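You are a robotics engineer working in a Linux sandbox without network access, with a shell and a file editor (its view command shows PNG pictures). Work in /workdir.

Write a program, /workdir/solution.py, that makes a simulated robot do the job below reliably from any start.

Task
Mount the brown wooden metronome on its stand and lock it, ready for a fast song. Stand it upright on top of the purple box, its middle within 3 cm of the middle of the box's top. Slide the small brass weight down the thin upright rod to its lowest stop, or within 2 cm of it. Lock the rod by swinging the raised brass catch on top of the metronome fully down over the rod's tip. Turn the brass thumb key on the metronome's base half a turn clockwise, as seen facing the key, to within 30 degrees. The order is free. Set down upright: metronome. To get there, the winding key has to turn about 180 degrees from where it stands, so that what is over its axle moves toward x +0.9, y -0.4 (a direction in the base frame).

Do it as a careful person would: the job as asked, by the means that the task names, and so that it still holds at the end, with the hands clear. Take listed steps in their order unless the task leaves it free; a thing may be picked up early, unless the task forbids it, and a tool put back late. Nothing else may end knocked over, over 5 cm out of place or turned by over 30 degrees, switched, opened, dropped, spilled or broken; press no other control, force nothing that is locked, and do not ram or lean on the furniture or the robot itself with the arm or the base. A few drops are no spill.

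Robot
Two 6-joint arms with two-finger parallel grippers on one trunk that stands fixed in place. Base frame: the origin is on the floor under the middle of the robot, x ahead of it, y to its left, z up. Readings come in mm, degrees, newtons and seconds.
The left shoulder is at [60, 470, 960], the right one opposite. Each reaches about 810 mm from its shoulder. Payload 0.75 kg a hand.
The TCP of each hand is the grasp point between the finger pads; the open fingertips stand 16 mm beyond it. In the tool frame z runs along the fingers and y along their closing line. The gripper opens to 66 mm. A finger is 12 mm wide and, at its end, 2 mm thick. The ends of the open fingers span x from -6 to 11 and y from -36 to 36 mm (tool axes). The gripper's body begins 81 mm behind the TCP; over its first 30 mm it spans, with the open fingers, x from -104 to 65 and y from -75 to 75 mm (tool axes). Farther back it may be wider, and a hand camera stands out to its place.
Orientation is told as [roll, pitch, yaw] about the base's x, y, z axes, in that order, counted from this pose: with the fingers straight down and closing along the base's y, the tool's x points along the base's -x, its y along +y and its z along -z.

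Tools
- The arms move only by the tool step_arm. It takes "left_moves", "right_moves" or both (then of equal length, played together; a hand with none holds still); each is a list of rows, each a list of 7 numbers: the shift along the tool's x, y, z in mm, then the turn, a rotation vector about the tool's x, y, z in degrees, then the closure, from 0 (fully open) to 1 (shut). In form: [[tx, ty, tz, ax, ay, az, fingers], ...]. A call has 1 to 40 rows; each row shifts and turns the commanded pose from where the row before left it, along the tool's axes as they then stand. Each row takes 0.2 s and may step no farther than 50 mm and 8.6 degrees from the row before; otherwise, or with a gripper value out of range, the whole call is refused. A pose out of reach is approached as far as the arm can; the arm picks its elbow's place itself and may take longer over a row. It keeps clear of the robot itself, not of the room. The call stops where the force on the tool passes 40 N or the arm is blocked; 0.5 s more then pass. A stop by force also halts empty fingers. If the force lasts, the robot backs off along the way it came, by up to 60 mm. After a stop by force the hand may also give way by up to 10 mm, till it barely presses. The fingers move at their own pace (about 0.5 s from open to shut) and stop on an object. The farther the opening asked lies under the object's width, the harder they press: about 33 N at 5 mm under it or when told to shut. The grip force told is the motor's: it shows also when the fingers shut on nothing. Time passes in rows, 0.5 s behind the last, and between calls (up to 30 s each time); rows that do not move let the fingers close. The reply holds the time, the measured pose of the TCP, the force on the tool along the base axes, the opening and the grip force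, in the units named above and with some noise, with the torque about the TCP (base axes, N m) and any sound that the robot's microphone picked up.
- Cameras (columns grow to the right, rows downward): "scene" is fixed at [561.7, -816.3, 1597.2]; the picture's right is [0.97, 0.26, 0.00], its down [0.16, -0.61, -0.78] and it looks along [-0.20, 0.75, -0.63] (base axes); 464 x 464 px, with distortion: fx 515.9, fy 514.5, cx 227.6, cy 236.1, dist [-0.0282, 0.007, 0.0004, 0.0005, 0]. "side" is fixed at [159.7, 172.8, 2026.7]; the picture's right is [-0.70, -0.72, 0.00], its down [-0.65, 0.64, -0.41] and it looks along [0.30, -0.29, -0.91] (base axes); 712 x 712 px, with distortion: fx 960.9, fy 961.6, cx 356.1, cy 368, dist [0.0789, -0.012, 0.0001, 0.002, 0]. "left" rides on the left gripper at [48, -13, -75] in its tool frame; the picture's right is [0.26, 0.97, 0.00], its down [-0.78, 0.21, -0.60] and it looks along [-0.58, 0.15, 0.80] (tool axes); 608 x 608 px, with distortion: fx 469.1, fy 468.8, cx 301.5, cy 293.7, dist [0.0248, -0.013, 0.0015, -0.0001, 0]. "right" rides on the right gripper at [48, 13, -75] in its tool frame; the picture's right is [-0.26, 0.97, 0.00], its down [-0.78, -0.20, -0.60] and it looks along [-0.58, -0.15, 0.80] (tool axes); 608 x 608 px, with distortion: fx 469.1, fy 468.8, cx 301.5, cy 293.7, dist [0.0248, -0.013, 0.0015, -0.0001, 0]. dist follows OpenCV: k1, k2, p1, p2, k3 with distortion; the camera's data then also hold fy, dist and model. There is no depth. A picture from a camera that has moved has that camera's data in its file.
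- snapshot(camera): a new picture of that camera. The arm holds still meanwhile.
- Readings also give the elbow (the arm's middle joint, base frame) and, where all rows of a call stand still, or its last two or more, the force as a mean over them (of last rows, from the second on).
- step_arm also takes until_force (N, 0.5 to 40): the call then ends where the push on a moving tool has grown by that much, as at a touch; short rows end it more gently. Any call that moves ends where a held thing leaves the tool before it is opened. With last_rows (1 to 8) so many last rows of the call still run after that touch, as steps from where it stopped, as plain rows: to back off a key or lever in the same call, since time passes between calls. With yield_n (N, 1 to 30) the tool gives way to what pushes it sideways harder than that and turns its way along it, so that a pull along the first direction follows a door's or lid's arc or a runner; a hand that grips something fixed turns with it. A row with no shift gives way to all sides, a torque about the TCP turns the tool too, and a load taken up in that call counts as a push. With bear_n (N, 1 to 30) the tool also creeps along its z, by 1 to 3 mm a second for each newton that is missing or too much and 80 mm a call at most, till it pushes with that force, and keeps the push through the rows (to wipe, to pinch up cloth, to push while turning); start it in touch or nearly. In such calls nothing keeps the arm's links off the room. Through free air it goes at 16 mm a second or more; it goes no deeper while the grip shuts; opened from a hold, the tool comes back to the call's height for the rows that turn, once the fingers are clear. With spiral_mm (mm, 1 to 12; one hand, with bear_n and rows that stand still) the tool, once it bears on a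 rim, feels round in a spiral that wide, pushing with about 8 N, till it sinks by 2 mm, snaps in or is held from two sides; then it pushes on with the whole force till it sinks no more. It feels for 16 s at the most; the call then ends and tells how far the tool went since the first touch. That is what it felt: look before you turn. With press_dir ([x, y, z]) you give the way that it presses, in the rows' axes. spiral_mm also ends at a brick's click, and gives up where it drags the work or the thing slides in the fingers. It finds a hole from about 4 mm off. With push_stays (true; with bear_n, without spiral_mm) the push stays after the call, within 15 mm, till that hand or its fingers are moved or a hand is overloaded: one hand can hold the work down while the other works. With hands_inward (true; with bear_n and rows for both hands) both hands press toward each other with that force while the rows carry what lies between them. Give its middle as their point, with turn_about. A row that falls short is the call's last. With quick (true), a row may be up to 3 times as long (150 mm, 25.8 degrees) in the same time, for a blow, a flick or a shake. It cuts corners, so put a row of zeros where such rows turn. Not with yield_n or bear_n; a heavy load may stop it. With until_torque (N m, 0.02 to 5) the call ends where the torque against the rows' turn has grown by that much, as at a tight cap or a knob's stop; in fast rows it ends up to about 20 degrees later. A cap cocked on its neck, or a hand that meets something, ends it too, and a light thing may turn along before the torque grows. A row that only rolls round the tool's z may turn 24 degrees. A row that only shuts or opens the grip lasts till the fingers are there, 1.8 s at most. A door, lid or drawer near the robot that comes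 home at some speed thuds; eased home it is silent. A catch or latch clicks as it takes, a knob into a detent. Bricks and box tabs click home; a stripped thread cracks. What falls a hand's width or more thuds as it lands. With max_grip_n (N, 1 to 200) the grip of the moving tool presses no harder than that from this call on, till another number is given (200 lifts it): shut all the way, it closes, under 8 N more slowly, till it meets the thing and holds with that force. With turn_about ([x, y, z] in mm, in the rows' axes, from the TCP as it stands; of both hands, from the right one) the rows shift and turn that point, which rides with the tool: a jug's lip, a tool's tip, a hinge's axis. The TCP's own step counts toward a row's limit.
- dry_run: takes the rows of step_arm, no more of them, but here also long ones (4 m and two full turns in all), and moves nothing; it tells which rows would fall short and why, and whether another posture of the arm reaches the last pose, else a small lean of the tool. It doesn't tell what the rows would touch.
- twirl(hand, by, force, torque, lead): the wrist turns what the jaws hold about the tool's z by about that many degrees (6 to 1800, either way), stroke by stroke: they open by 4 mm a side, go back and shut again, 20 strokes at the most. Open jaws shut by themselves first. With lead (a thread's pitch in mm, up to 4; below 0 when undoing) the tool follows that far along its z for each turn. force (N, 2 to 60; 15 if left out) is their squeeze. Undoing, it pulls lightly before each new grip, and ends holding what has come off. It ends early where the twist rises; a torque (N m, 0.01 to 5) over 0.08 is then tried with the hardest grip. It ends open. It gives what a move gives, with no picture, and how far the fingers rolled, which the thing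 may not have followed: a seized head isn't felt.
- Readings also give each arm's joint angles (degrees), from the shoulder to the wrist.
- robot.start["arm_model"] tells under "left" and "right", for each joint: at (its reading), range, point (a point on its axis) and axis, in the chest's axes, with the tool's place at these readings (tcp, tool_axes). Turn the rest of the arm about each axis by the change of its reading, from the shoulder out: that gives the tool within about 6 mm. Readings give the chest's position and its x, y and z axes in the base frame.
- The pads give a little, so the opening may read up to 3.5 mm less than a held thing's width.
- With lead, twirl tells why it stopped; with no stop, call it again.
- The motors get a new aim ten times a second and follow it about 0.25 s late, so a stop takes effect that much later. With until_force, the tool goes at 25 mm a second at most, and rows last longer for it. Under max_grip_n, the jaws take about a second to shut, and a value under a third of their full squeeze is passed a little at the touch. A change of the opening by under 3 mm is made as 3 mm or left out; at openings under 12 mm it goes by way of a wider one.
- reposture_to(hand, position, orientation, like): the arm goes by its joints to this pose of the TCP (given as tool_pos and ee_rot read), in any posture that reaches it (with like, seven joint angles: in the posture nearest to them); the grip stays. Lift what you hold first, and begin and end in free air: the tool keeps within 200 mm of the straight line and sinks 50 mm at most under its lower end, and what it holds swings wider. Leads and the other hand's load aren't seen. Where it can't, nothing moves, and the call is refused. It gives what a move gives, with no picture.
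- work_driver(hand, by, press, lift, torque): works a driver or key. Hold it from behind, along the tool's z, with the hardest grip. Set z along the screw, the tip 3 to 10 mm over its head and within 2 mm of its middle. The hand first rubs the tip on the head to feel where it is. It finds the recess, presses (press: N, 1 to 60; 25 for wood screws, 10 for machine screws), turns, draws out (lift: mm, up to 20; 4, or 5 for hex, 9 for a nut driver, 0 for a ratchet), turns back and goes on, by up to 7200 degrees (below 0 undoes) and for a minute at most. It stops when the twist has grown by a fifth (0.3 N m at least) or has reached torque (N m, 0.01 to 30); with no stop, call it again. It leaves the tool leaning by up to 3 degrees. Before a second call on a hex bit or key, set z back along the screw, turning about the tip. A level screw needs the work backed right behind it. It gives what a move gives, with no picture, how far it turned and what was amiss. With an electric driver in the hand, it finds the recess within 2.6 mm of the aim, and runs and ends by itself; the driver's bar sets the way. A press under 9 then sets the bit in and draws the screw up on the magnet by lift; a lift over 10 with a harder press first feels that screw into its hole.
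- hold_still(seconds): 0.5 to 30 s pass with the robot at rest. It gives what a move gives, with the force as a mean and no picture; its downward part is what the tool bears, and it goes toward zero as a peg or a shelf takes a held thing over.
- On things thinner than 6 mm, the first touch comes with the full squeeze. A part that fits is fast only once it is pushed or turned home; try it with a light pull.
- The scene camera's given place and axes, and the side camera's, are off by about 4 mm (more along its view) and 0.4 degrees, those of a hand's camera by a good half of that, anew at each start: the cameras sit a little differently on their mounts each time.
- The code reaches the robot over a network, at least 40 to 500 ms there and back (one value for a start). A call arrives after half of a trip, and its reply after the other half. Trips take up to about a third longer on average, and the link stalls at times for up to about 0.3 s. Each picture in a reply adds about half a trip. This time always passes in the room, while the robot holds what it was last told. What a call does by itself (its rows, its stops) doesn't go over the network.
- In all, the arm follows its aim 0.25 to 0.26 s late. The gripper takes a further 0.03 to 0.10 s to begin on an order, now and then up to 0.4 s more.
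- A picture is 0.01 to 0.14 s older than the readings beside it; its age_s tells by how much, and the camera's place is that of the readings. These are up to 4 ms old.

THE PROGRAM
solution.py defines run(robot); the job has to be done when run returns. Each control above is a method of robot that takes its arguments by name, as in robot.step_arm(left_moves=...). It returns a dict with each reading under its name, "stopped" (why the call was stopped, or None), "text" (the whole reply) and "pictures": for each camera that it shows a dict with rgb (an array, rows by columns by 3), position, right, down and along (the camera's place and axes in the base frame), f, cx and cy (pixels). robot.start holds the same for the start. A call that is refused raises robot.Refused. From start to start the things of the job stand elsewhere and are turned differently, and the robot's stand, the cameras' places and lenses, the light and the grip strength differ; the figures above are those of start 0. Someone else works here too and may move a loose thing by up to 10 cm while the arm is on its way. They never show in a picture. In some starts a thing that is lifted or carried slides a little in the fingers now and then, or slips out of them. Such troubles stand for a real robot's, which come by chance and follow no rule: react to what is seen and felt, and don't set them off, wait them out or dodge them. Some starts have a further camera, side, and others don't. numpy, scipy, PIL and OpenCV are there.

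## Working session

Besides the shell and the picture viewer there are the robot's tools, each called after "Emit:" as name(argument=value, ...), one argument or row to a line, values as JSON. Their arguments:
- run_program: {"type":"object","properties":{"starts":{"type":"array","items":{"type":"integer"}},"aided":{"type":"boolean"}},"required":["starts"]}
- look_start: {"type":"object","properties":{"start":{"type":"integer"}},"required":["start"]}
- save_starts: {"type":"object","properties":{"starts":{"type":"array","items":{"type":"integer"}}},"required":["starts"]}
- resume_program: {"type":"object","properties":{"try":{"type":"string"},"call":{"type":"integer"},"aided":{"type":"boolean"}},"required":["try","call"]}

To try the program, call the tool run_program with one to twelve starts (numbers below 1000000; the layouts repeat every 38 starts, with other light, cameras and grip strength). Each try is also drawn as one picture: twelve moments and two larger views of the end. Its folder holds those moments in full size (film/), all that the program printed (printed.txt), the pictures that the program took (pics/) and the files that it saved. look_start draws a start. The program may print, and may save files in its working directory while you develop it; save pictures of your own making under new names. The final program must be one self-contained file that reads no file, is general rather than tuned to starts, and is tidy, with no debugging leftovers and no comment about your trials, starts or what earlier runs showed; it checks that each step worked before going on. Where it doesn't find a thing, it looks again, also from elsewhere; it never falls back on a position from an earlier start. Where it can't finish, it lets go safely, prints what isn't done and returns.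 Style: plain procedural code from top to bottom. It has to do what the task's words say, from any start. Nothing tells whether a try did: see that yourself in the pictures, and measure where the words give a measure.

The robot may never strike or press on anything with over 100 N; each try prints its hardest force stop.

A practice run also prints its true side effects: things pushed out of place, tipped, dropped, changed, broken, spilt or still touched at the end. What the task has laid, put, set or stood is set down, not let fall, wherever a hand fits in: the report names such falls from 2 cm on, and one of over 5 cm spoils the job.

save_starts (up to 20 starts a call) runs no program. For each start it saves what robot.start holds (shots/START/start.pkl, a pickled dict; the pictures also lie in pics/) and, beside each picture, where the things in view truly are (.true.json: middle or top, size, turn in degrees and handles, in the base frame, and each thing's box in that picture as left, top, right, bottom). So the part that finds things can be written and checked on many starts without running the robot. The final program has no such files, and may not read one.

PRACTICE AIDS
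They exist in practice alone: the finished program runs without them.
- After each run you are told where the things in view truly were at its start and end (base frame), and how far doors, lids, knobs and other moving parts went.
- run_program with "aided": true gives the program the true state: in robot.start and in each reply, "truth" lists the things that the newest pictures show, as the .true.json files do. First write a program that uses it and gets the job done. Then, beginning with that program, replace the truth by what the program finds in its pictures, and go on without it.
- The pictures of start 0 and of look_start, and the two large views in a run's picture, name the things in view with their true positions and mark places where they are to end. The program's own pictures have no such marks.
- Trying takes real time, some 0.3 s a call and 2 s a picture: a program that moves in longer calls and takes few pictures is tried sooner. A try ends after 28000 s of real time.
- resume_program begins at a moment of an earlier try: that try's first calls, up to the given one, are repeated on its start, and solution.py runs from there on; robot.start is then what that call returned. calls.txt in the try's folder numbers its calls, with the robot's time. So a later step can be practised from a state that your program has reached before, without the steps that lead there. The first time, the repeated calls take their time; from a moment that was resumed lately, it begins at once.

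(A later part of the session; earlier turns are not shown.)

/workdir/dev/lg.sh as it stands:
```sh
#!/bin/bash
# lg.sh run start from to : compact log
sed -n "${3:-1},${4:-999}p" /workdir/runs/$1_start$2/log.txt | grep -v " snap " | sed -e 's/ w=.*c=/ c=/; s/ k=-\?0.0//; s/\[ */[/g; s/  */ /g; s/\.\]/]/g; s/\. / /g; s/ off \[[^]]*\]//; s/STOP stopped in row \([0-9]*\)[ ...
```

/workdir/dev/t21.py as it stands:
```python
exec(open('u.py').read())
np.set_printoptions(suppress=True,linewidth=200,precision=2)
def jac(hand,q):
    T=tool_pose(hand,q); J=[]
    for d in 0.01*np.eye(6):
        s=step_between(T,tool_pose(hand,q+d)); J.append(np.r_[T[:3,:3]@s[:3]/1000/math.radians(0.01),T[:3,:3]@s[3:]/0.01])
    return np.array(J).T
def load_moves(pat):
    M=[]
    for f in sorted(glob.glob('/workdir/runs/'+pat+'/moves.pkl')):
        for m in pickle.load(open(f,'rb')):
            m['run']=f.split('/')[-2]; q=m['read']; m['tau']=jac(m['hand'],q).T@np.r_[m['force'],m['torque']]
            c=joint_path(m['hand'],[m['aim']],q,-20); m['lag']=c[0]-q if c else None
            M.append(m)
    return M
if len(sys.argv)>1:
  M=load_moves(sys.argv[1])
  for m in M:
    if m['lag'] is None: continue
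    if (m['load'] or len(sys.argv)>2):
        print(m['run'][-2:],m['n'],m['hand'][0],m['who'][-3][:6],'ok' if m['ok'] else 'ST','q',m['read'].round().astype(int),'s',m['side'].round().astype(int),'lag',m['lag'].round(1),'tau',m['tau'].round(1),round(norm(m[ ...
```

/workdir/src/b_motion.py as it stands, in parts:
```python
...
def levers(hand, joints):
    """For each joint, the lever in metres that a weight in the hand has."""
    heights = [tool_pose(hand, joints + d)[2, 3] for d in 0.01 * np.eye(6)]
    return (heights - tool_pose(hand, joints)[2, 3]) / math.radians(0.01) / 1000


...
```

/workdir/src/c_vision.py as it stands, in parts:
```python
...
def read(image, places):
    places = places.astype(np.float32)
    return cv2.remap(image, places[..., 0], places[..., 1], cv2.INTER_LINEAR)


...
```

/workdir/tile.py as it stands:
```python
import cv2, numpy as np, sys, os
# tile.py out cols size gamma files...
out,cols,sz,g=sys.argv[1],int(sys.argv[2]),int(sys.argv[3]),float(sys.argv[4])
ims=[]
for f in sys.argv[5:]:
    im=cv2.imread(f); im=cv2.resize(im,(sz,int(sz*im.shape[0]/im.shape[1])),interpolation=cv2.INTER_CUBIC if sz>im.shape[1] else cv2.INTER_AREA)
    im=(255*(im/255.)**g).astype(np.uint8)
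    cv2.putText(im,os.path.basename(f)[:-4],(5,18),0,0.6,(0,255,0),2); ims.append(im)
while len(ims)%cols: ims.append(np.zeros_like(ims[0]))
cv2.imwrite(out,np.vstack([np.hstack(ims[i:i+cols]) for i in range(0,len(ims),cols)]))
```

```bash
cd /workdir/dev && python t23.py '013*' | sed 's/\[ */[/g; s/  */ /g; s/\. / /g' | head -24; ./lg.sh 013 87 36 50 | cut -c1-110;  python t21.py '013_start8[57]' | sed 's/\[ */[/g; s/  */ /g' | grep -E "^(85 (29|3[0-3])|87 (2[6-9]|30)) "
```

```text
33 STOP L art111 72 rise [39 28 52 50 66 -63.] [0.3 1.8 -4.8 -2 2.3 3.4] 5 6
32 ok L art111 58 rise [38 26 54 50 66 -64.] [0.3 1.5 -4.4 -1.8 2.1 3.2] 5 6
26 STOP L tart85 37 rise [70 33 68 50 -24 -49.] [0 -0.6 1.3 -0.5 -0.2 0.7] 0 2
26 STOP L tart85 35 rise [70 33 69 50 -24 -48.] [0 -0.6 0.3 -0.3 -0.1 0.3] 0 2
26 STOP L tart85 34 rise [71 33 69 50 -24 -48.] [0 -0.6 0.3 -0.3 -0.1 0.3] 0 2
26 STOP L tart85 36 rise [70 33 69 50 -24 -49.] [0 -0.6 0.3 -0.5 -0.2 0.7] 0 2
25 STOP L tart87 95 rise [59 30 68 33 -11 -36.] [-0 -0.7 1.2 -0.4 -0.1 0.5] 0 3
25 STOP L tart87 94 rise [59 30 68 33 -11 -36.] [-0 -0.7 1.2 -0.4 -0.1 0.5] 0 3
25 STOP L tart87 93 rise [59 30 68 33 -11 -36.] [-0 -0.7 1.2 -0.4 -0.1 0.5] 0 3
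25 STOP L tart87 92 rise [59 30 69 33 -12 -35.] [-0 -0.7 0.2 -0.1 -0.1 0.1] 0 3
25 STOP L tart88 50 bring [70 30 72 -91 70 106.] [-1.2 -1.1 2.1 -0.9 -1 1.3] 0 5
14 STOP L art109 50 rise [38 12 93 -56 -30 51.] [-0 -0.4 -0.7 -1.5 0.6 1.7] 0 3
14 STOP L art111 49 rise [64 11 86 -61 47 73.] [0 -0.2 -1.1 1.1 0.7 -1.5] 0 6
14 STOP L tart82 55 rise [48 27 80 -67 -45 57.] [0 -0.5 -0.6 -1.1 0.5 1.5] 0 7
 #27 l 10r f=[0 -2 1] gap=47.4 z=1082 q=[58 35 69 16 -10 -19] | M [443 -135 1012] y-145 t3 B [545 57] c=-0.0 p
 #28 l 4r f=[-1 -2 0] gap=47.4 z=1076 q=[59 35 70 16 -11 -18] | M [441 -134 1006] y-145 t3 B [545 57] c=-0.0 p
 #29 l 5r f=[1 -3 1] gap=47.4 z=1074 q=[59 35 70 17 -11 -19] | M [441 -133 1004] y-144 t3 B [545 57] c=-0.0 p=
 #30 l 5r f=[2 -4 2] gap=47.4 z=1081 q=[59 35 69 18 -11 -20] | M [443 -134 1010] y-144 t3 B [545 57] c=-0.0 p=
 #31 l 8r f=[0 -1 1] gap=47.4 z=1078 q=[59 35 70 16 -11 -18] | M [442 -134 1008] y-144 t3 B [545 57] c=-0.0 p=
 #32 l 8r f=[0 -2 0] gap=47.4 z=1081 q=[59 35 69 17 -10 -20] | M [442 -134 1010] y-144 t3 B [545 57] c=-0.0 p=
 #33 l 8r f=[0 -2 1] gap=47.4 z=1080 q=[59 35 70 19 -11 -22] | M [444 -133 1010] y-144 t3 B [545 57] c=-0.0 p=
 #34 l 8r f=[2 -4 1] gap=47.4 z=1080 q=[58 35 69 18 -10 -20] | M [443 -133 1009] y-144 t3 B [545 57] c=-0.0 p=
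 #35 l 7r f=[7 -10 1] gap=47.3 z=1063 q=[58 35 76 10 -21 -12] | M [443 -127 993] y-144 t1 B [545 57] c=-0.0 p=
 #36 l 5r f=[1 -4 4] gap=47.3 z=1063 q=[58 35 76 8 -22 -10] | M [441 -128 994] y-144 t1 B [545 57] c=-0.0 p=0.
 #37 l 2r f=[4 -4 2] gap=47.3 z=1063 q=[58 35 77 8 -23 -11] | M [440 -128 994] y-144 t2 B [545 57] c=-0.0 p=0.
set_down True dz 1.3
 #38 l 2r f=[0 -1 1] gap=66.0 z=1064 q=[58 35 77 8 -23 -10] | M [442 -130 993] y-144 t0 B [545 57] c=-0.0 p=0.
 #39 l 20r f=[9 -13 -8] gap=66.0 z=998 q=[60 20 118 6 -50 -6] | M [442 -130 993] y-144 t0 B [545 57] c=-0.0 p=
 #40 l 2r f=[7 -12 -7] gap=66.0 z=999 q=[60 20 118 6 -50 -6] | M [442 -130 993] y-144 t0 B [545 57] c=-0.0 p=0
85 29 l rise ok q [72 40 62 62 -23 -61] s [1 -1 -1 1 1 -1] lag [0.2 -6.2 -1.3 0.2 -0.2 -0.5] tau [1.5 16. 7.6 1.2 2.9 0.2] 28
85 30 l bring ST q [72 40 64 59 -23 -58] s [0 0 0 0 0 0] lag [0. 0. 0. 0. 0. 0.] tau [-0.8 -0.4 3.2 0.5 -0.9 -0. ] 23
85 31 l bring ST q [71 39 66 56 -23 -54] s [0 0 0 0 0 0] lag [0. 0. 0. 0. 0. 0.] tau [-1.1 -1.4 2.5 0.4 -1. -0.1] 22
85 32 l bring ST q [70 38 67 54 -23 -52] s [0 0 0 0 0 0] lag [0. 0. 0. 0. 0. 0.] tau [-0.6 -0.9 2.7 0.4 -0.8 -0.1] 21
85 33 l bring ST q [71 38 68 51 -23 -49] s [0 0 0 0 0 0] lag [0. 0. 0. 0. 0. 0.] tau [-0.8 0.9 4.1 0.6 -0.4 -0. ] 23
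87 27 l rise ST q [58 35 69 16 -10 -18] s [0 0 0 0 0 0] lag [0. 0. 0. 0. 0. 0.] tau [0.6 -0.4 -0.5 0.1 -0.1 0.1] 2
87 28 l rise ST q [59 35 70 15 -11 -18] s [0 0 0 0 0 0] lag [0. 0. 0. 0. 0. 0.] tau [1.6 -0. -0.4 -0. -0.2 0.1] 3
87 29 l rise ST q [59 35 70 17 -11 -19] s [0 0 0 0 0 0] lag [0. 0. 0. 0. 0. 0.] tau [0.6 -0.3 -0.8 0. -0.1 0.1] 4
87 30 l rise ST q [59 35 69 18 -11 -20] s [0 0 0 0 0 0] lag [0. 0. 0. 0. 0. 0.] tau [0.2 -0.4 -1.1 0.1 -0.1 0.1] 5
```

```bash
cd /workdir/dev && cat > t27.py <<'EOF'
a=__import__('sys').argv; pat=a[1]; del a[1:]
exec(open('t21.py').read())
out=[]; last=None
for m in load_moves(pat):
    if not m['load'] or m['who'][-1]!='follow' or 'set_down' in m['who'] or m['gap']<40: continue
    b,q=m['before'],m['read']
    if m['ok'] and not (m['side'][1]<0 or b[1]-q[1]>1): continue
    if not m['ok'] and last==(m['run'],round(b[1]/6),round(b[0]/10)): continue
    if not m['ok']: last=(m['run'],round(b[1]/6),round(b[0]/10))
    w=q if not m['ok'] or q[1]>b[1] else b
    out.append((round(-levers(m['hand'],w)[1],2),'ok' if m['ok'] else 'STOP',m['run'][9:],m['n'],m['who'][-3][:4],w[[1,2,4]].round().astype(int),'dj2',round(q[1]-b[1],1),'lag',m['lag'][1].round(1) if m['lag'] is not None else None))
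for o in sorted(out,key=lambda o:-o[0]):
    if o[0]>.585: print(*o)
EOF
python t27.py '01[23]*'
```

```text
0.72 ok 85 27 rise [ 40  66 -26] dj2 -0.1 lag -5.5
0.72 ok 85 28 rise [ 40  64 -25] dj2 -0.1 lag -5.9
0.72 ok 85 29 rise [ 40  63 -24] dj2 -0.1 lag -6.2
0.72 STOP 85 30 brin [ 40  64 -23] dj2 -0.4 lag 0.0
0.71 STOP 85 33 brin [ 38  68 -23] dj2 -0.5 lag 0.0
0.71 ok 85 61 rise [ 38  69 -24] dj2 -0.2 lag -5.5
0.71 ok 85 62 rise [ 38  67 -22] dj2 -0.0 lag -5.9
0.71 ok 85 63 rise [ 38  66 -21] dj2 -0.1 lag -6.2
0.71 ok 85 97 rise [ 34  66 -13] dj2 -0.1 lag -6.1
0.71 STOP 87 27 rise [ 35  69 -10] dj2 -0.0 lag 0.0
0.7 STOP 50 56 conv [34 55 28] dj2 0.0 lag 0.0
0.7 ok 85 95 rise [ 34  69 -13] dj2 -0.0 lag -5.6
0.7 ok 85 96 rise [ 34  67 -12] dj2 -0.0 lag -5.8
0.7 STOP 85 105 rise [ 33  70 -14] dj2 -0.1 lag 0.0
0.7 ok 85 129 rise [ 33  71 -13] dj2 -0.1 lag -5.4
0.7 ok 85 130 rise [ 33  69 -12] dj2 -0.1 lag -5.7
0.7 ok 85 131 rise [ 33  68 -12] dj2 -0.1 lag -5.9
0.69 STOP 52 48 conv [41 49 42] dj2 -1.3 lag 0.0
0.69 ok 80 47 rise [ 33  79 -21] dj2 -2.1 lag -4.3
0.65 STOP 42 30 conv [36 50 53] dj2 -0.2 lag 0.0
0.65 ok 101 43 rise [ 35  75 -45] dj2 -3.2 lag -4.1
0.65 ok 101 44 brin [ 32  71 -42] dj2 -5.2 lag -1.0
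0.64 ok 69 27 rise [24 80 24] dj2 -0.7 lag -3.7
0.64 ok 107 27 rise [25 79 24] dj2 -1.1 lag -3.7
0.64 ok 107 28 brin [24 77 25] dj2 -6.8 lag -3.3
0.64 ok 82 74 rise [ 31  76 -41] dj2 -2.6 lag -3.8
0.64 ok 82 75 brin [ 28  69 -41] dj2 -15.0 lag -3.4
0.63 ok 87 145 rise [ 23  88 -26] dj2 -4.8 lag -3.3
0.62 ok 57 29 rise [23 81 35] dj2 -0.7 lag -3.8
0.61 ok 57 100 rise [ 39  68 -65] dj2 -0.6 lag -4.2
0.61 ok 90 49 rise [21 77 36] dj2 -0.8 lag -3.7
0.6 ok 69 70 rise [46 52 78] dj2 -0.1 lag -5.1
0.6 STOP 69 71 conv [46 52 78] dj2 0.0 lag 0.0
0.6 ok 74 73 rise [45 59 75] dj2 -1.1 lag -4.0
0.6 ok 74 74 conv [44 57 75] dj2 -11.0 lag -1.2
0.6 ok 107 51 rise [ 26  90 -49] dj2 -1.7 lag -3.7
0.6 ok 88 89 rise [ 18 103 -34] dj2 -3.7 lag -3.7
0.59 ok 57 53 conv [38 67 71] dj2 -0.1 lag -4.1
0.59 ok 66 46 rise [ 17 105 -37] dj2 -7.0 lag -3.5
0.59 ok 69 49 rise [46 56 78] dj2 -0.8 lag -4.1
0.59 ok 69 50 conv [45 54 78] dj2 -0.1 lag -4.1
0.59 ok 69 69 rise [46 55 78] dj2 -0.0 lag -4.9
0.59 STOP 69 76 rise [45 54 78] dj2 -0.1 lag 0.0
0.59 STOP 69 77 rise [46 53 78] dj2 0.1 lag 0.0
0.59 STOP 69 78 rise [45 54 78] dj2 -0.2 lag 0.0
0.59 ok 90 25 rise [16 79 34] dj2 -0.3 lag -3.5
```

```bash
cd /workdir/dev && ./lg.sh 013 80 22 48 | cut -c1-135; echo; ./lg.sh 013 101 27 44 | cut -c1-135
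```

```text
PLAN carry:l0@-90->box[571 83]-31(0.6) weight:r10@0(0.6) key:r0@0(1.0) | M [396 -116 993] y-30 t0 B [571 78] c=-0.0 p=0.0
 #16 r 15r f=[-10 0 -10] gap=66.0 z=1153 q=[0 -19 92 -3 108 -2] | M [396 -116 993] y-30 t0 B [571 78] c=-0.0 p=0.0 
 #18 l 30r f=[1 13 4] gap=66.0 z=987 q=[87 24 113 64 -68 -37] | M [396 -116 993] y-30 t0 B [571 78] c=-0.0 p=0.0 
sight #19 0.78/661 moved change [1.7 -29.3 -11.9 3.8 0.7 4.3] at [386 -130 880 -25]
 #20 l 10r f=[-4 16 2] gap=66.0 z=1024 q=[82 32 89 71 -61 -57] | M [396 -116 993] y-30 t0 B [571 78] c=-0.0 p=0.0 
sight #21 0.79/1664 moved change [12 -2.2 7.8 -1 -0.3 -9 ] at [400 -127 880 -32]
 #22 l 4r f=[2 -16 -6] gap=66.0 z=1025 q=[77 28 97 59 -52 -48] | M [396 -116 993] y-30 t0 B [571 78] c=-0.0 p=0.0 
sight #23 0.81/1228 change [0.8 0.5 0.6 -0.5 -0.1 0.1] at [399 -128 880 -33]
compare #25 scB0.90 siB0.96 scM0.87 siM0.86 err [3 1] [5 -2] cams [-4 9 -3 1]
 #26 l 6r f=[-6 16 0] gap=66.0 z=1068 q=[74 29 85 63 -43 -58] | M [396 -116 993] y-30 t0 B [571 78] c=-0.0 p=0.0 
 #27 l 2r f=[2 -1 6] gap=66.0 z=1064 q=[74 30 85 62 -44 -56] | M [396 -116 993] y-30 t0 B [571 78] c=-0.0 p=0.0 
 #28 l 2r f=[2 -3 -7] gap=66.0 z=1066 q=[74 29 85 62 -44 -57] | M [396 -116 993] y-30 t0 B [571 78] c=-0.0 p=0.0 
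 #29 l 6r f=[-8 18 2] gap=66.0 z=1067 q=[71 35 76 63 -40 -60] | M [415 -123 993] y-43 t0 B [571 78] c=-0.0 p=0.4 
 #30 l 2r f=[-3 11 2] gap=0.0 z=1065 q=[71 35 76 63 -40 -60] | M [431 -124 993] y-51 t0 B [571 78] c=-0.0 p=-0.4 
 #31 l 2r f=[-3 8 1] gap=65.5 z=1064 q=[71 35 76 63 -40 -60] | M [431 -124 993] y-51 t0 B [571 78] c=-0.0 p=-0.4 
 #32 l 20r f=[3 -14 -7] gap=65.5 z=981 q=[85 27 110 58 -62 -39] | M [431 -124 993] y-51 t0 B [571 78] c=-0.0 p=-0.4 
 #33 l 2r f=[1 -13 -7] gap=65.5 z=981 q=[85 27 110 58 -62 -39] | M [431 -124 993] y-51 t0 B [571 78] c=-0.0 p=-0.4 
sight #34 0.59/1143 moved FAILED
 #35 l 30r f=[-9 -1 -10] gap=65.5 z=1161 q=[0 -18 89 -2 112 -2] | M [431 -124 993] y-51 t0 B [571 78] c=-0.0 p=-0.4 

 #20 l 9r f=[-8 14 1] gap=66.0 z=1032 q=[64 15 118 28 -46 -19] | M [409 -66 993] y-42 t0 B [612 41] c=-0.0 p=0.0 
sight #21 0.80/1237 change [-0.6 -0.3 -0.3 -0.1 0 0.3] at [418 -66 880 -44]
compare #23 scB0.51 siB0.87 scM0.80 siM0.89 err [-1 -3] [2 -3] cams [-4 -5 -2 4]
 #24 l 6r f=[-10 15 -1] gap=66.0 z=1070 q=[61 16 107 32 -36 -24] | M [409 -66 993] y-42 t0 B [612 41] c=-0.0 p=0.0 
 #25 l 6r f=[-11 16 0] gap=66.0 z=1069 q=[60 22 97 32 -34 -25] | M [424 -85 993] y-30 t1 B [612 41] c=-0.0 p=0.4 
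 #26 l 2r f=[-7 12 0] gap=0.0 z=1067 q=[60 22 97 33 -34 -26] | M [434 -106 993] y-28 t0 B [612 41] c=-0.0 p=0.4 
 #27 l 2r f=[-3 2 0] gap=65.8 z=1067 q=[60 22 97 33 -34 -26] | M [434 -106 993] y-28 t0 B [612 41] c=-0.0 p=0.4 
 #28 l 20r f=[7 -13 -8] gap=65.8 z=988 q=[68 13 134 30 -61 -13] | M [434 -106 993] y-28 t0 B [612 41] c=-0.0 p=0.4 
 #29 l 2r f=[8 -12 -8] gap=65.8 z=988 q=[68 13 134 30 -61 -13] | M [434 -106 993] y-28 t0 B [612 41] c=-0.0 p=0.4 
sight #30 0.54/543 moved FAILED
 #31 l 24r f=[1 -2 -11] gap=65.8 z=1157 q=[0 -19 91 1 109 2] | M [434 -106 993] y-28 t0 B [612 41] c=-0.0 p=0.4 
SURVEY 0.2 metronome 0.81 [431 -108 880] -28 box 0.84 [608 39 880] 168 | M [434 -106 993] y-28 t0 B [612 41] c=-0.0 p=0.4
```

```bash
cd /workdir && python tile.py pics/t.png 3 440 1 runs/013_start80/fit_019.jpg runs/013_start80/fit_023.jpg runs/013_start80/fit_034.jpg runs/013_start101/fit_019.jpg runs/013_start101/fit_021.jpg runs/013_start101/fit_030.jpg
```

```text
(no output)
```

View /workdir/pics/t.png

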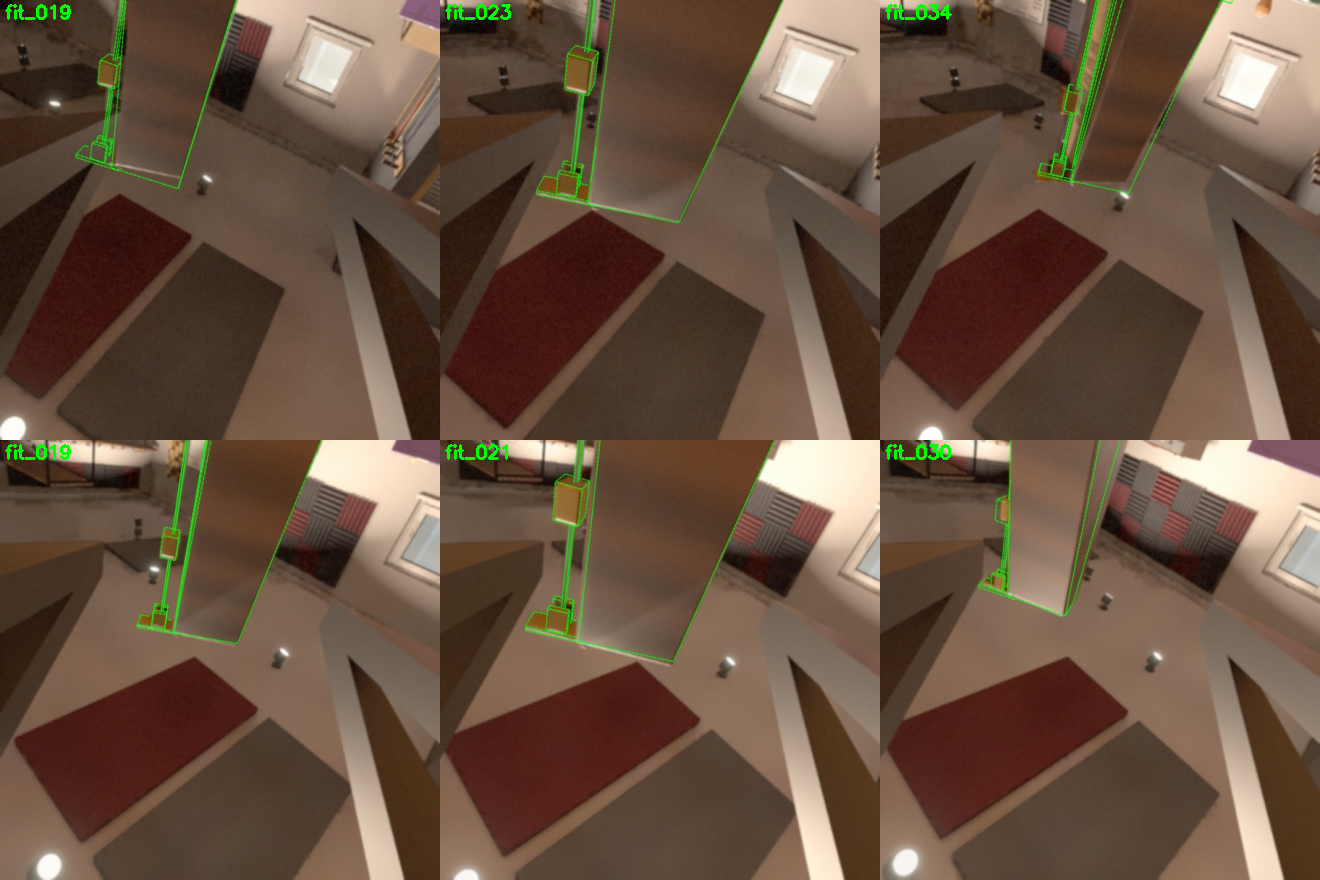

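```bash
cd /workdir && cat mk.sh && wc -l src/* && cat src/a_geom.py src/b_motion.py
```

```text
#!/bin/bash
cd /workdir; cat src/[a-f]_*.py "$@" > solution.py; python -m py_compile solution.py; python -m pyflakes solution.py 2>/dev/null
   90 src/a_geom.py
  236 src/b_motion.py
  451 src/c_vision.py
  195 src/d_plan.py
  307 src/e_steps.py
   30 src/f_run.py
 1309 total
"""Set the metronome's weight, catch and key, and stand it on the purple box.

Lengths are in mm and angles in degrees; poses are 4x4 matrices. The metronome's frame has its origin
in the middle of its underside, x to the right as one faces the rod, y into the case and z up.
"""
import heapq
import itertools
import math

import cv2
import numpy as np
from numpy.linalg import inv, norm
from scipy.spatial.transform import Rotation

HANDS = ("left", "right")
MIRROR = {"left": -1, "right": 1}
TABLE_Z = 880.0
TABLE_NEAREST = 420.0
BOX_SIZE = (95.0, 150.0, 65.0)
TOWER_MIDDLE = 12.6
WEIGHT_LOWEST = 108.0
CATCH_HINGE = (0.0, -9.5, 223.0)
KEY_AXLE = (25.0, 0.0, 30.0)


# ---------------------------------------------------------------- poses

def turn(axis, angle):
    """Pose turned about the axis "x", "y" or "z"."""
    i, j = {"x": (1, 2), "y": (2, 0), "z": (0, 1)}[axis]
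    pose = np.eye(4)
    pose[i, i] = pose[j, j] = math.cos(math.radians(angle))
    pose[j, i] = math.sin(math.radians(angle))
    pose[i, j] = -pose[j, i]
    return pose


def shift(x, y, z):
    pose = np.eye(4)
    pose[:3, 3] = x, y, z
    return pose


def stepped(step):
    """Pose from a shift and a rotation vector."""
    pose = shift(*step[:3])
    pose[:3, :3] = cv2.Rodrigues(np.radians(np.asarray(step[3:], float)))[0]
    return pose


def step_between(a, b):
    """The shift and rotation vector that lead from pose a to pose b, in a's axes."""
    d = inv(a) @ b
    return np.r_[d[:3, 3], Rotation.from_matrix(d[:3, :3]).as_rotvec(degrees=True)]


def carried(pose, points):
    return np.asarray(points, float) @ pose[:3, :3].T + pose[:3, 3]


def wrap(angle, period=360):
    return (angle + period / 2) % period - period / 2


def standing(x, y, z, yaw):
    return shift(x, y, z) @ turn("z", yaw)


def yaw_of(pose):
    return math.degrees(math.atan2(pose[1, 0], pose[0, 0]))


def tilt_of(pose):
    return math.degrees(math.acos(min(1.0, max(-1.0, pose[2, 2]))))


def level_distance(a, b):
    return norm(a[:2, 3] - b[:2, 3])


def is_raised(metronome):
    return metronome[2, 3] > TABLE_Z + BOX_SIZE[2] / 2


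def between(a, b, mm, deg):
    """Poses along the straight way from a (left out) to b, at most mm and deg apart."""
    step = step_between(a, b)
    count = max(1, math.ceil(norm(step[:3]) / mm), math.ceil(norm(step[3:]) / deg))
    return [a @ stepped(step * (i + 1) / count) for i in range(count)]



# ---------------------------------------------------------------- the arms' geometry

UPPER_ARM, FOREARM, HAND_LENGTH, ELBOW_BEND = 305.9, 300.0, 200.0, 11.31
JOINT_LIMITS = np.array([(-172, 172), (-100, 68), (12, 172), (-172, 172), (-102, 122), (-173, 173)])
# How far each joint trails its command, in degrees per metre of lever, as it lowers and as it lifts the hand.
EMPTY_SAG = np.array([(0, 0.7, 0.4, 2, 0.7, 0), (0, 3.9, 1.9, 2, 1, 0)])
LOADED_SAG = np.array([(0, 1.8, 0.8, 6, 2.2, 0), (0, 5.9, 2.4, 6, 2.4, 0)])
FINGERS_DOWN = np.diag([-1.0, 1.0, -1.0, 1.0])
HAND_BALLS = np.array(
    [(2, side * y, z, r) for side in (-1, 1) for y, z, r in ((35, 10, 8), (38, -10, 12), (42, -35, 18), (46, -62, 24))]
    + [(x, y, -100, 25) for x in (-15, 20) for y in (-52, -18, 18, 52)]
    + [(46, 0, -88, 22), (-50, 0, -110, 28), (-80, 0, -105, 28), (0, 0, -140, 42), (0, 0, -195, 42)])


def shoulder(hand):
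    return np.array([60.0, -470.0 * MIRROR[hand], 960.0])


def aimed(azimuth, pitch, roll=0.0):
    """Tool turned so that its fingers point along azimuth and pitch down; at roll 0 its camera is below."""
    return turn("z", azimuth) @ turn("y", 90 + pitch) @ turn("z", roll)


def elbow_pose(hand, joints):
    return (shift(*shoulder(hand)) @ turn("z", MIRROR[hand] * joints[0]) @ turn("y", joints[1] + ELBOW_BEND)
            @ shift(0, 0, UPPER_ARM) @ turn("y", joints[2] - ELBOW_BEND))


def tool_pose(hand, joints):
    return (elbow_pose(hand, joints) @ shift(0, 0, FOREARM) @ turn("z", MIRROR[hand] * joints[3])
            @ turn("y", joints[4]) @ turn("z", MIRROR[hand] * joints[5]) @ shift(0, 0, HAND_LENGTH))


def postures(hand, pose):
    """The joint angles that reach a pose, whatever their limits."""
    wrist = pose[:3, 3] - HAND_LENGTH * pose[:3, 2] - shoulder(hand)
    span = norm(wrist)
    if not 60 < span < UPPER_ARM + FOREARM:
        return []
    heading = math.degrees(math.atan2(wrist[1], wrist[0]))
    lean = math.degrees(math.atan2(math.hypot(wrist[0], wrist[1]), wrist[2]))
    upper = lean - math.degrees(math.acos((UPPER_ARM ** 2 + span ** 2 - FOREARM ** 2) / (2 * UPPER_ARM * span)))
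    lower = lean + math.degrees(math.acos((FOREARM ** 2 + span ** 2 - UPPER_ARM ** 2) / (2 * FOREARM * span)))
    m = (turn("z", heading) @ turn("y", lower)).T[:3, :3] @ pose[:3, :3]
    twist, roll = math.degrees(math.atan2(m[1, 2], m[0, 2])), math.degrees(math.atan2(m[2, 1], -m[2, 0]))
    side = MIRROR[hand]
    return [np.array([side * heading, upper - ELBOW_BEND, lower - upper + ELBOW_BEND, side * wrap(twist + flip),
                      tilt_of(m) * (-1 if flip else 1), side * wrap(roll + flip)]) for flip in (0, 180)]


def within_limits(joints, margin=0):
    return bool(np.all(joints > JOINT_LIMITS[:, 0] + margin) and np.all(joints < JOINT_LIMITS[:, 1] - margin))


def joint_path(hand, poses, joints, margin=0):
    """Joint angles along poses, going on smoothly from the given ones; None where the arm can't follow."""
    path = []
    for pose in poses:
        nearest = min(postures(hand, pose), key=lambda q: abs(q - joints).sum(), default=None)
        if nearest is None or not within_limits(nearest, margin) or abs(nearest - joints).max() > 50:
            return None
        joints = nearest
        path.append(joints)
    return path


def arm_balls(hand, joints):
    """Centres and radii of balls that fill the hand and the forearm."""
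    forearm = carried(elbow_pose(hand, joints), np.linspace((0, 0, 0), (0, 0, FOREARM), 7))
    return np.r_[carried(tool_pose(hand, joints), HAND_BALLS[:, :3]), forearm], np.r_[HAND_BALLS[:, 3], np.full(7, 40)]


def clearance(hand, joints, obstacles):
    """The least room between the arm and the table or the obstacles, each a pose and two corners."""
    centres, radii = arm_balls(hand, joints)
    room = (centres[:, 2] - radii).min() - TABLE_Z
    for pose, low, high in obstacles:
        local = carried(inv(pose), centres)
        room = min(room, (norm(np.maximum(0, np.maximum(low - local, local - high)), axis=1) - radii).min())
    return room


def joint_line(hand, a, b):
    """Joint angles from a (left out) to b, in steps that fit one row each."""
    poses = [tool_pose(hand, q) for q in np.linspace(a, b, 9)]
    steps = 8 * np.array([step_between(p, n) for p, n in zip(poses, poses[1:])])
    count = math.ceil(max(1, norm(steps[:, :3], axis=1).max() / 35, norm(steps[:, 3:], axis=1).max() / 7.5,
                          abs(b - a).max() / 12))
    return list(np.linspace(a, b, count + 1)[1:])


def route(hand, a, b, obstacles):
    """A free way between two postures, drawing the arm in and up as far as needed."""
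    def drawn_in(joints, amount):
        return np.r_[joints[0], max(joints[1] - amount, min(joints[1], -65)),
                     min(joints[2] + 0.8 * amount, max(joints[2], 135)), joints[3:]]

    needed = min(45, clearance(hand, a, obstacles) - 2, clearance(hand, b, obstacles) - 2)
    amounts = (0, 12, 25, 45, 70)
    for first, last in sorted(((i, j) for i in amounts for j in amounts), key=sum):
        stops = [a, drawn_in(a, first), drawn_in(b, last), b]
        path = [q for u, v in zip(stops, stops[1:]) if abs(u - v).max() > 0 for q in joint_line(hand, u, v)]
        if all(clearance(hand, q, obstacles) >= needed for q in path):
            return path
    return None


# ---------------------------------------------------------------- moving

def read_pose(hand, reading):
    pose = shift(*reading[hand + "_tool_pos"])
    pose[:3, :3] = Rotation.from_euler("xyz", reading[hand + "_ee_rot"], degrees=True).as_matrix()
    return pose @ FINGERS_DOWN


def take_pose(arm, pose):
    """Sharpen the joint readings by the steadier reading of the tool's pose."""
    exact = joint_path(arm["hand"], [pose], arm["read"], -8)
    if exact and abs(exact[0] - arm["read"]).max() < 8:
        arm["read"] = exact[0]


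def take_reading(arm, reading):
    arm["reading"] = reading
    arm["read"] = np.delete(np.array(reading[arm["hand"] + "_joint angles"], float), 2)
    arm["gap"] = reading[arm["hand"] + "_finger_gap"]
    take_pose(arm, read_pose(arm["hand"], reading))


def joints_of(arm):
    """The true joint angles: the readings plus the offsets that the hand's camera has revealed."""
    return arm["read"] + arm["offsets"]


def pose_of(arm):
    return tool_pose(arm["hand"], joints_of(arm))


def levers(hand, joints):
    """For each joint, the lever in metres that a weight in the hand has."""
    heights = [tool_pose(hand, joints + d)[2, 3] for d in 0.01 * np.eye(6)]
    return (heights - tool_pose(hand, joints)[2, 3]) / math.radians(0.01) / 1000


def command(arm, joints):
    """The pose to ask for so that the soft joints come to rest at these angles, given the way they last moved."""
    lever, side = levers(arm["hand"], joints), arm["side"]
    sag, lifting = LOADED_SAG if arm["loaded"] else EMPTY_SAG, (1 + np.sign(lever) * side) / 2
    lead = 0.2 * side + lever * (sag[0] + (sag[1] - sag[0]) * lifting) + arm["trail"][0] + arm["trail"][1] * side
    return tool_pose(arm["hand"], joints - arm["offsets"] + lead)


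def send(arm, poses):
    """Command these poses, one a row; tells whether the arm went all the way."""
    rows = []
    for pose in poses:
        for part in between(arm["aim"], pose, 49, 8.5):
            rows.append([float(v) for v in step_between(arm["aim"], part)] + [arm["closure"]])
            arm["aim"] = part
    for first in range(0, len(rows), 40):
        reading = arm["robot"].step_arm(**{arm["hand"] + "_moves": rows[first:first + 40]})
        take_reading(arm, reading)
        arm["clicks"] += "click" in reading["text"]
        if reading["stopped"]:
            arm.update(aim=read_pose(arm["hand"], reading), side=np.zeros(6), aim_known=False)
            return False
    return True


def pin_aim(arm):
    """In free air, command the present pose outright, so that the rows that follow start from a known pose."""
    hand, reading = arm["hand"], arm["reading"]
    try:
        take_reading(arm, arm["robot"].reposture_to(hand=hand, position=reading[hand + "_tool_pos"],
                                                    orientation=reading[hand + "_ee_rot"], like=reading[hand + "_joint angles"]))
    except arm["robot"].Refused:
        return
    arm.update(aim=read_pose(hand, reading), aim_known=True)


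def follow(arm, path, free=True, tries=4):
    """Go along joint angles, leading each joint by its lag, which is learnt on the way where the tool is free."""
    gap = arm["gap"]
    for _ in range(tries):
        poses, last = [], joints_of(arm)
        for joints in path:
            arm["side"] = np.clip(arm["side"] + (joints - last) / 0.06, -1, 1)
            poses.append(command(arm, joints))
            last = joints
        if send(arm, poses + poses[-1:]):
            miss = np.clip(last - joints_of(arm), -1, 1) * (abs(arm["side"]) > 0.99) * free
            miss[[3, 5]] *= abs(last[4]) > 10
            arm["trail"] += 0.35 * np.array([miss, miss * arm["side"]])
            return True
        if abs(arm["gap"] - gap) > 15:
            break
        path = path[norm(path - joints_of(arm), axis=1).argmin():]
    return False


def glide(arm, stops, mm=12, deg=4, free=True, tries=4):
    """Go in straight lines through the poses in stops."""
    poses = [pose_of(arm)]
    for stop in stops:
        poses += between(poses[-1], stop, mm, deg)
    path = joint_path(arm["hand"], poses[1:], joints_of(arm), -2)
    return path is not None and follow(arm, path, free, tries)


def press(arm, stops, mm):
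    """Go through poses at which the hand is meant to touch something."""
    return glide(arm, stops, mm, free=False, tries=1)


def settle(arm, pose, within=1.5, mm=12):
    """Go straight to a pose in free air, and correct until the readings agree."""
    for _ in range(4):
        if not glide(arm, [pose], mm):
            return False
        if level_distance(pose_of(arm), pose) < within > abs(pose_of(arm) - pose)[2, 3]:
            return True
    return norm((pose_of(arm) - pose)[:3, 3]) < within + 3


def travel(arm, joints, obstacles):
    if not arm["aim_known"]:
        pin_aim(arm)
    path = route(arm["hand"], joints_of(arm), joints, obstacles)
    return path is not None and (not path or follow(arm, path))


def set_gap(arm, gap):
    arm["closure"] = 1 - gap / 66
    return send(arm, [arm["aim"]] * 2) or send(arm, [arm["aim"]] * 2)
```

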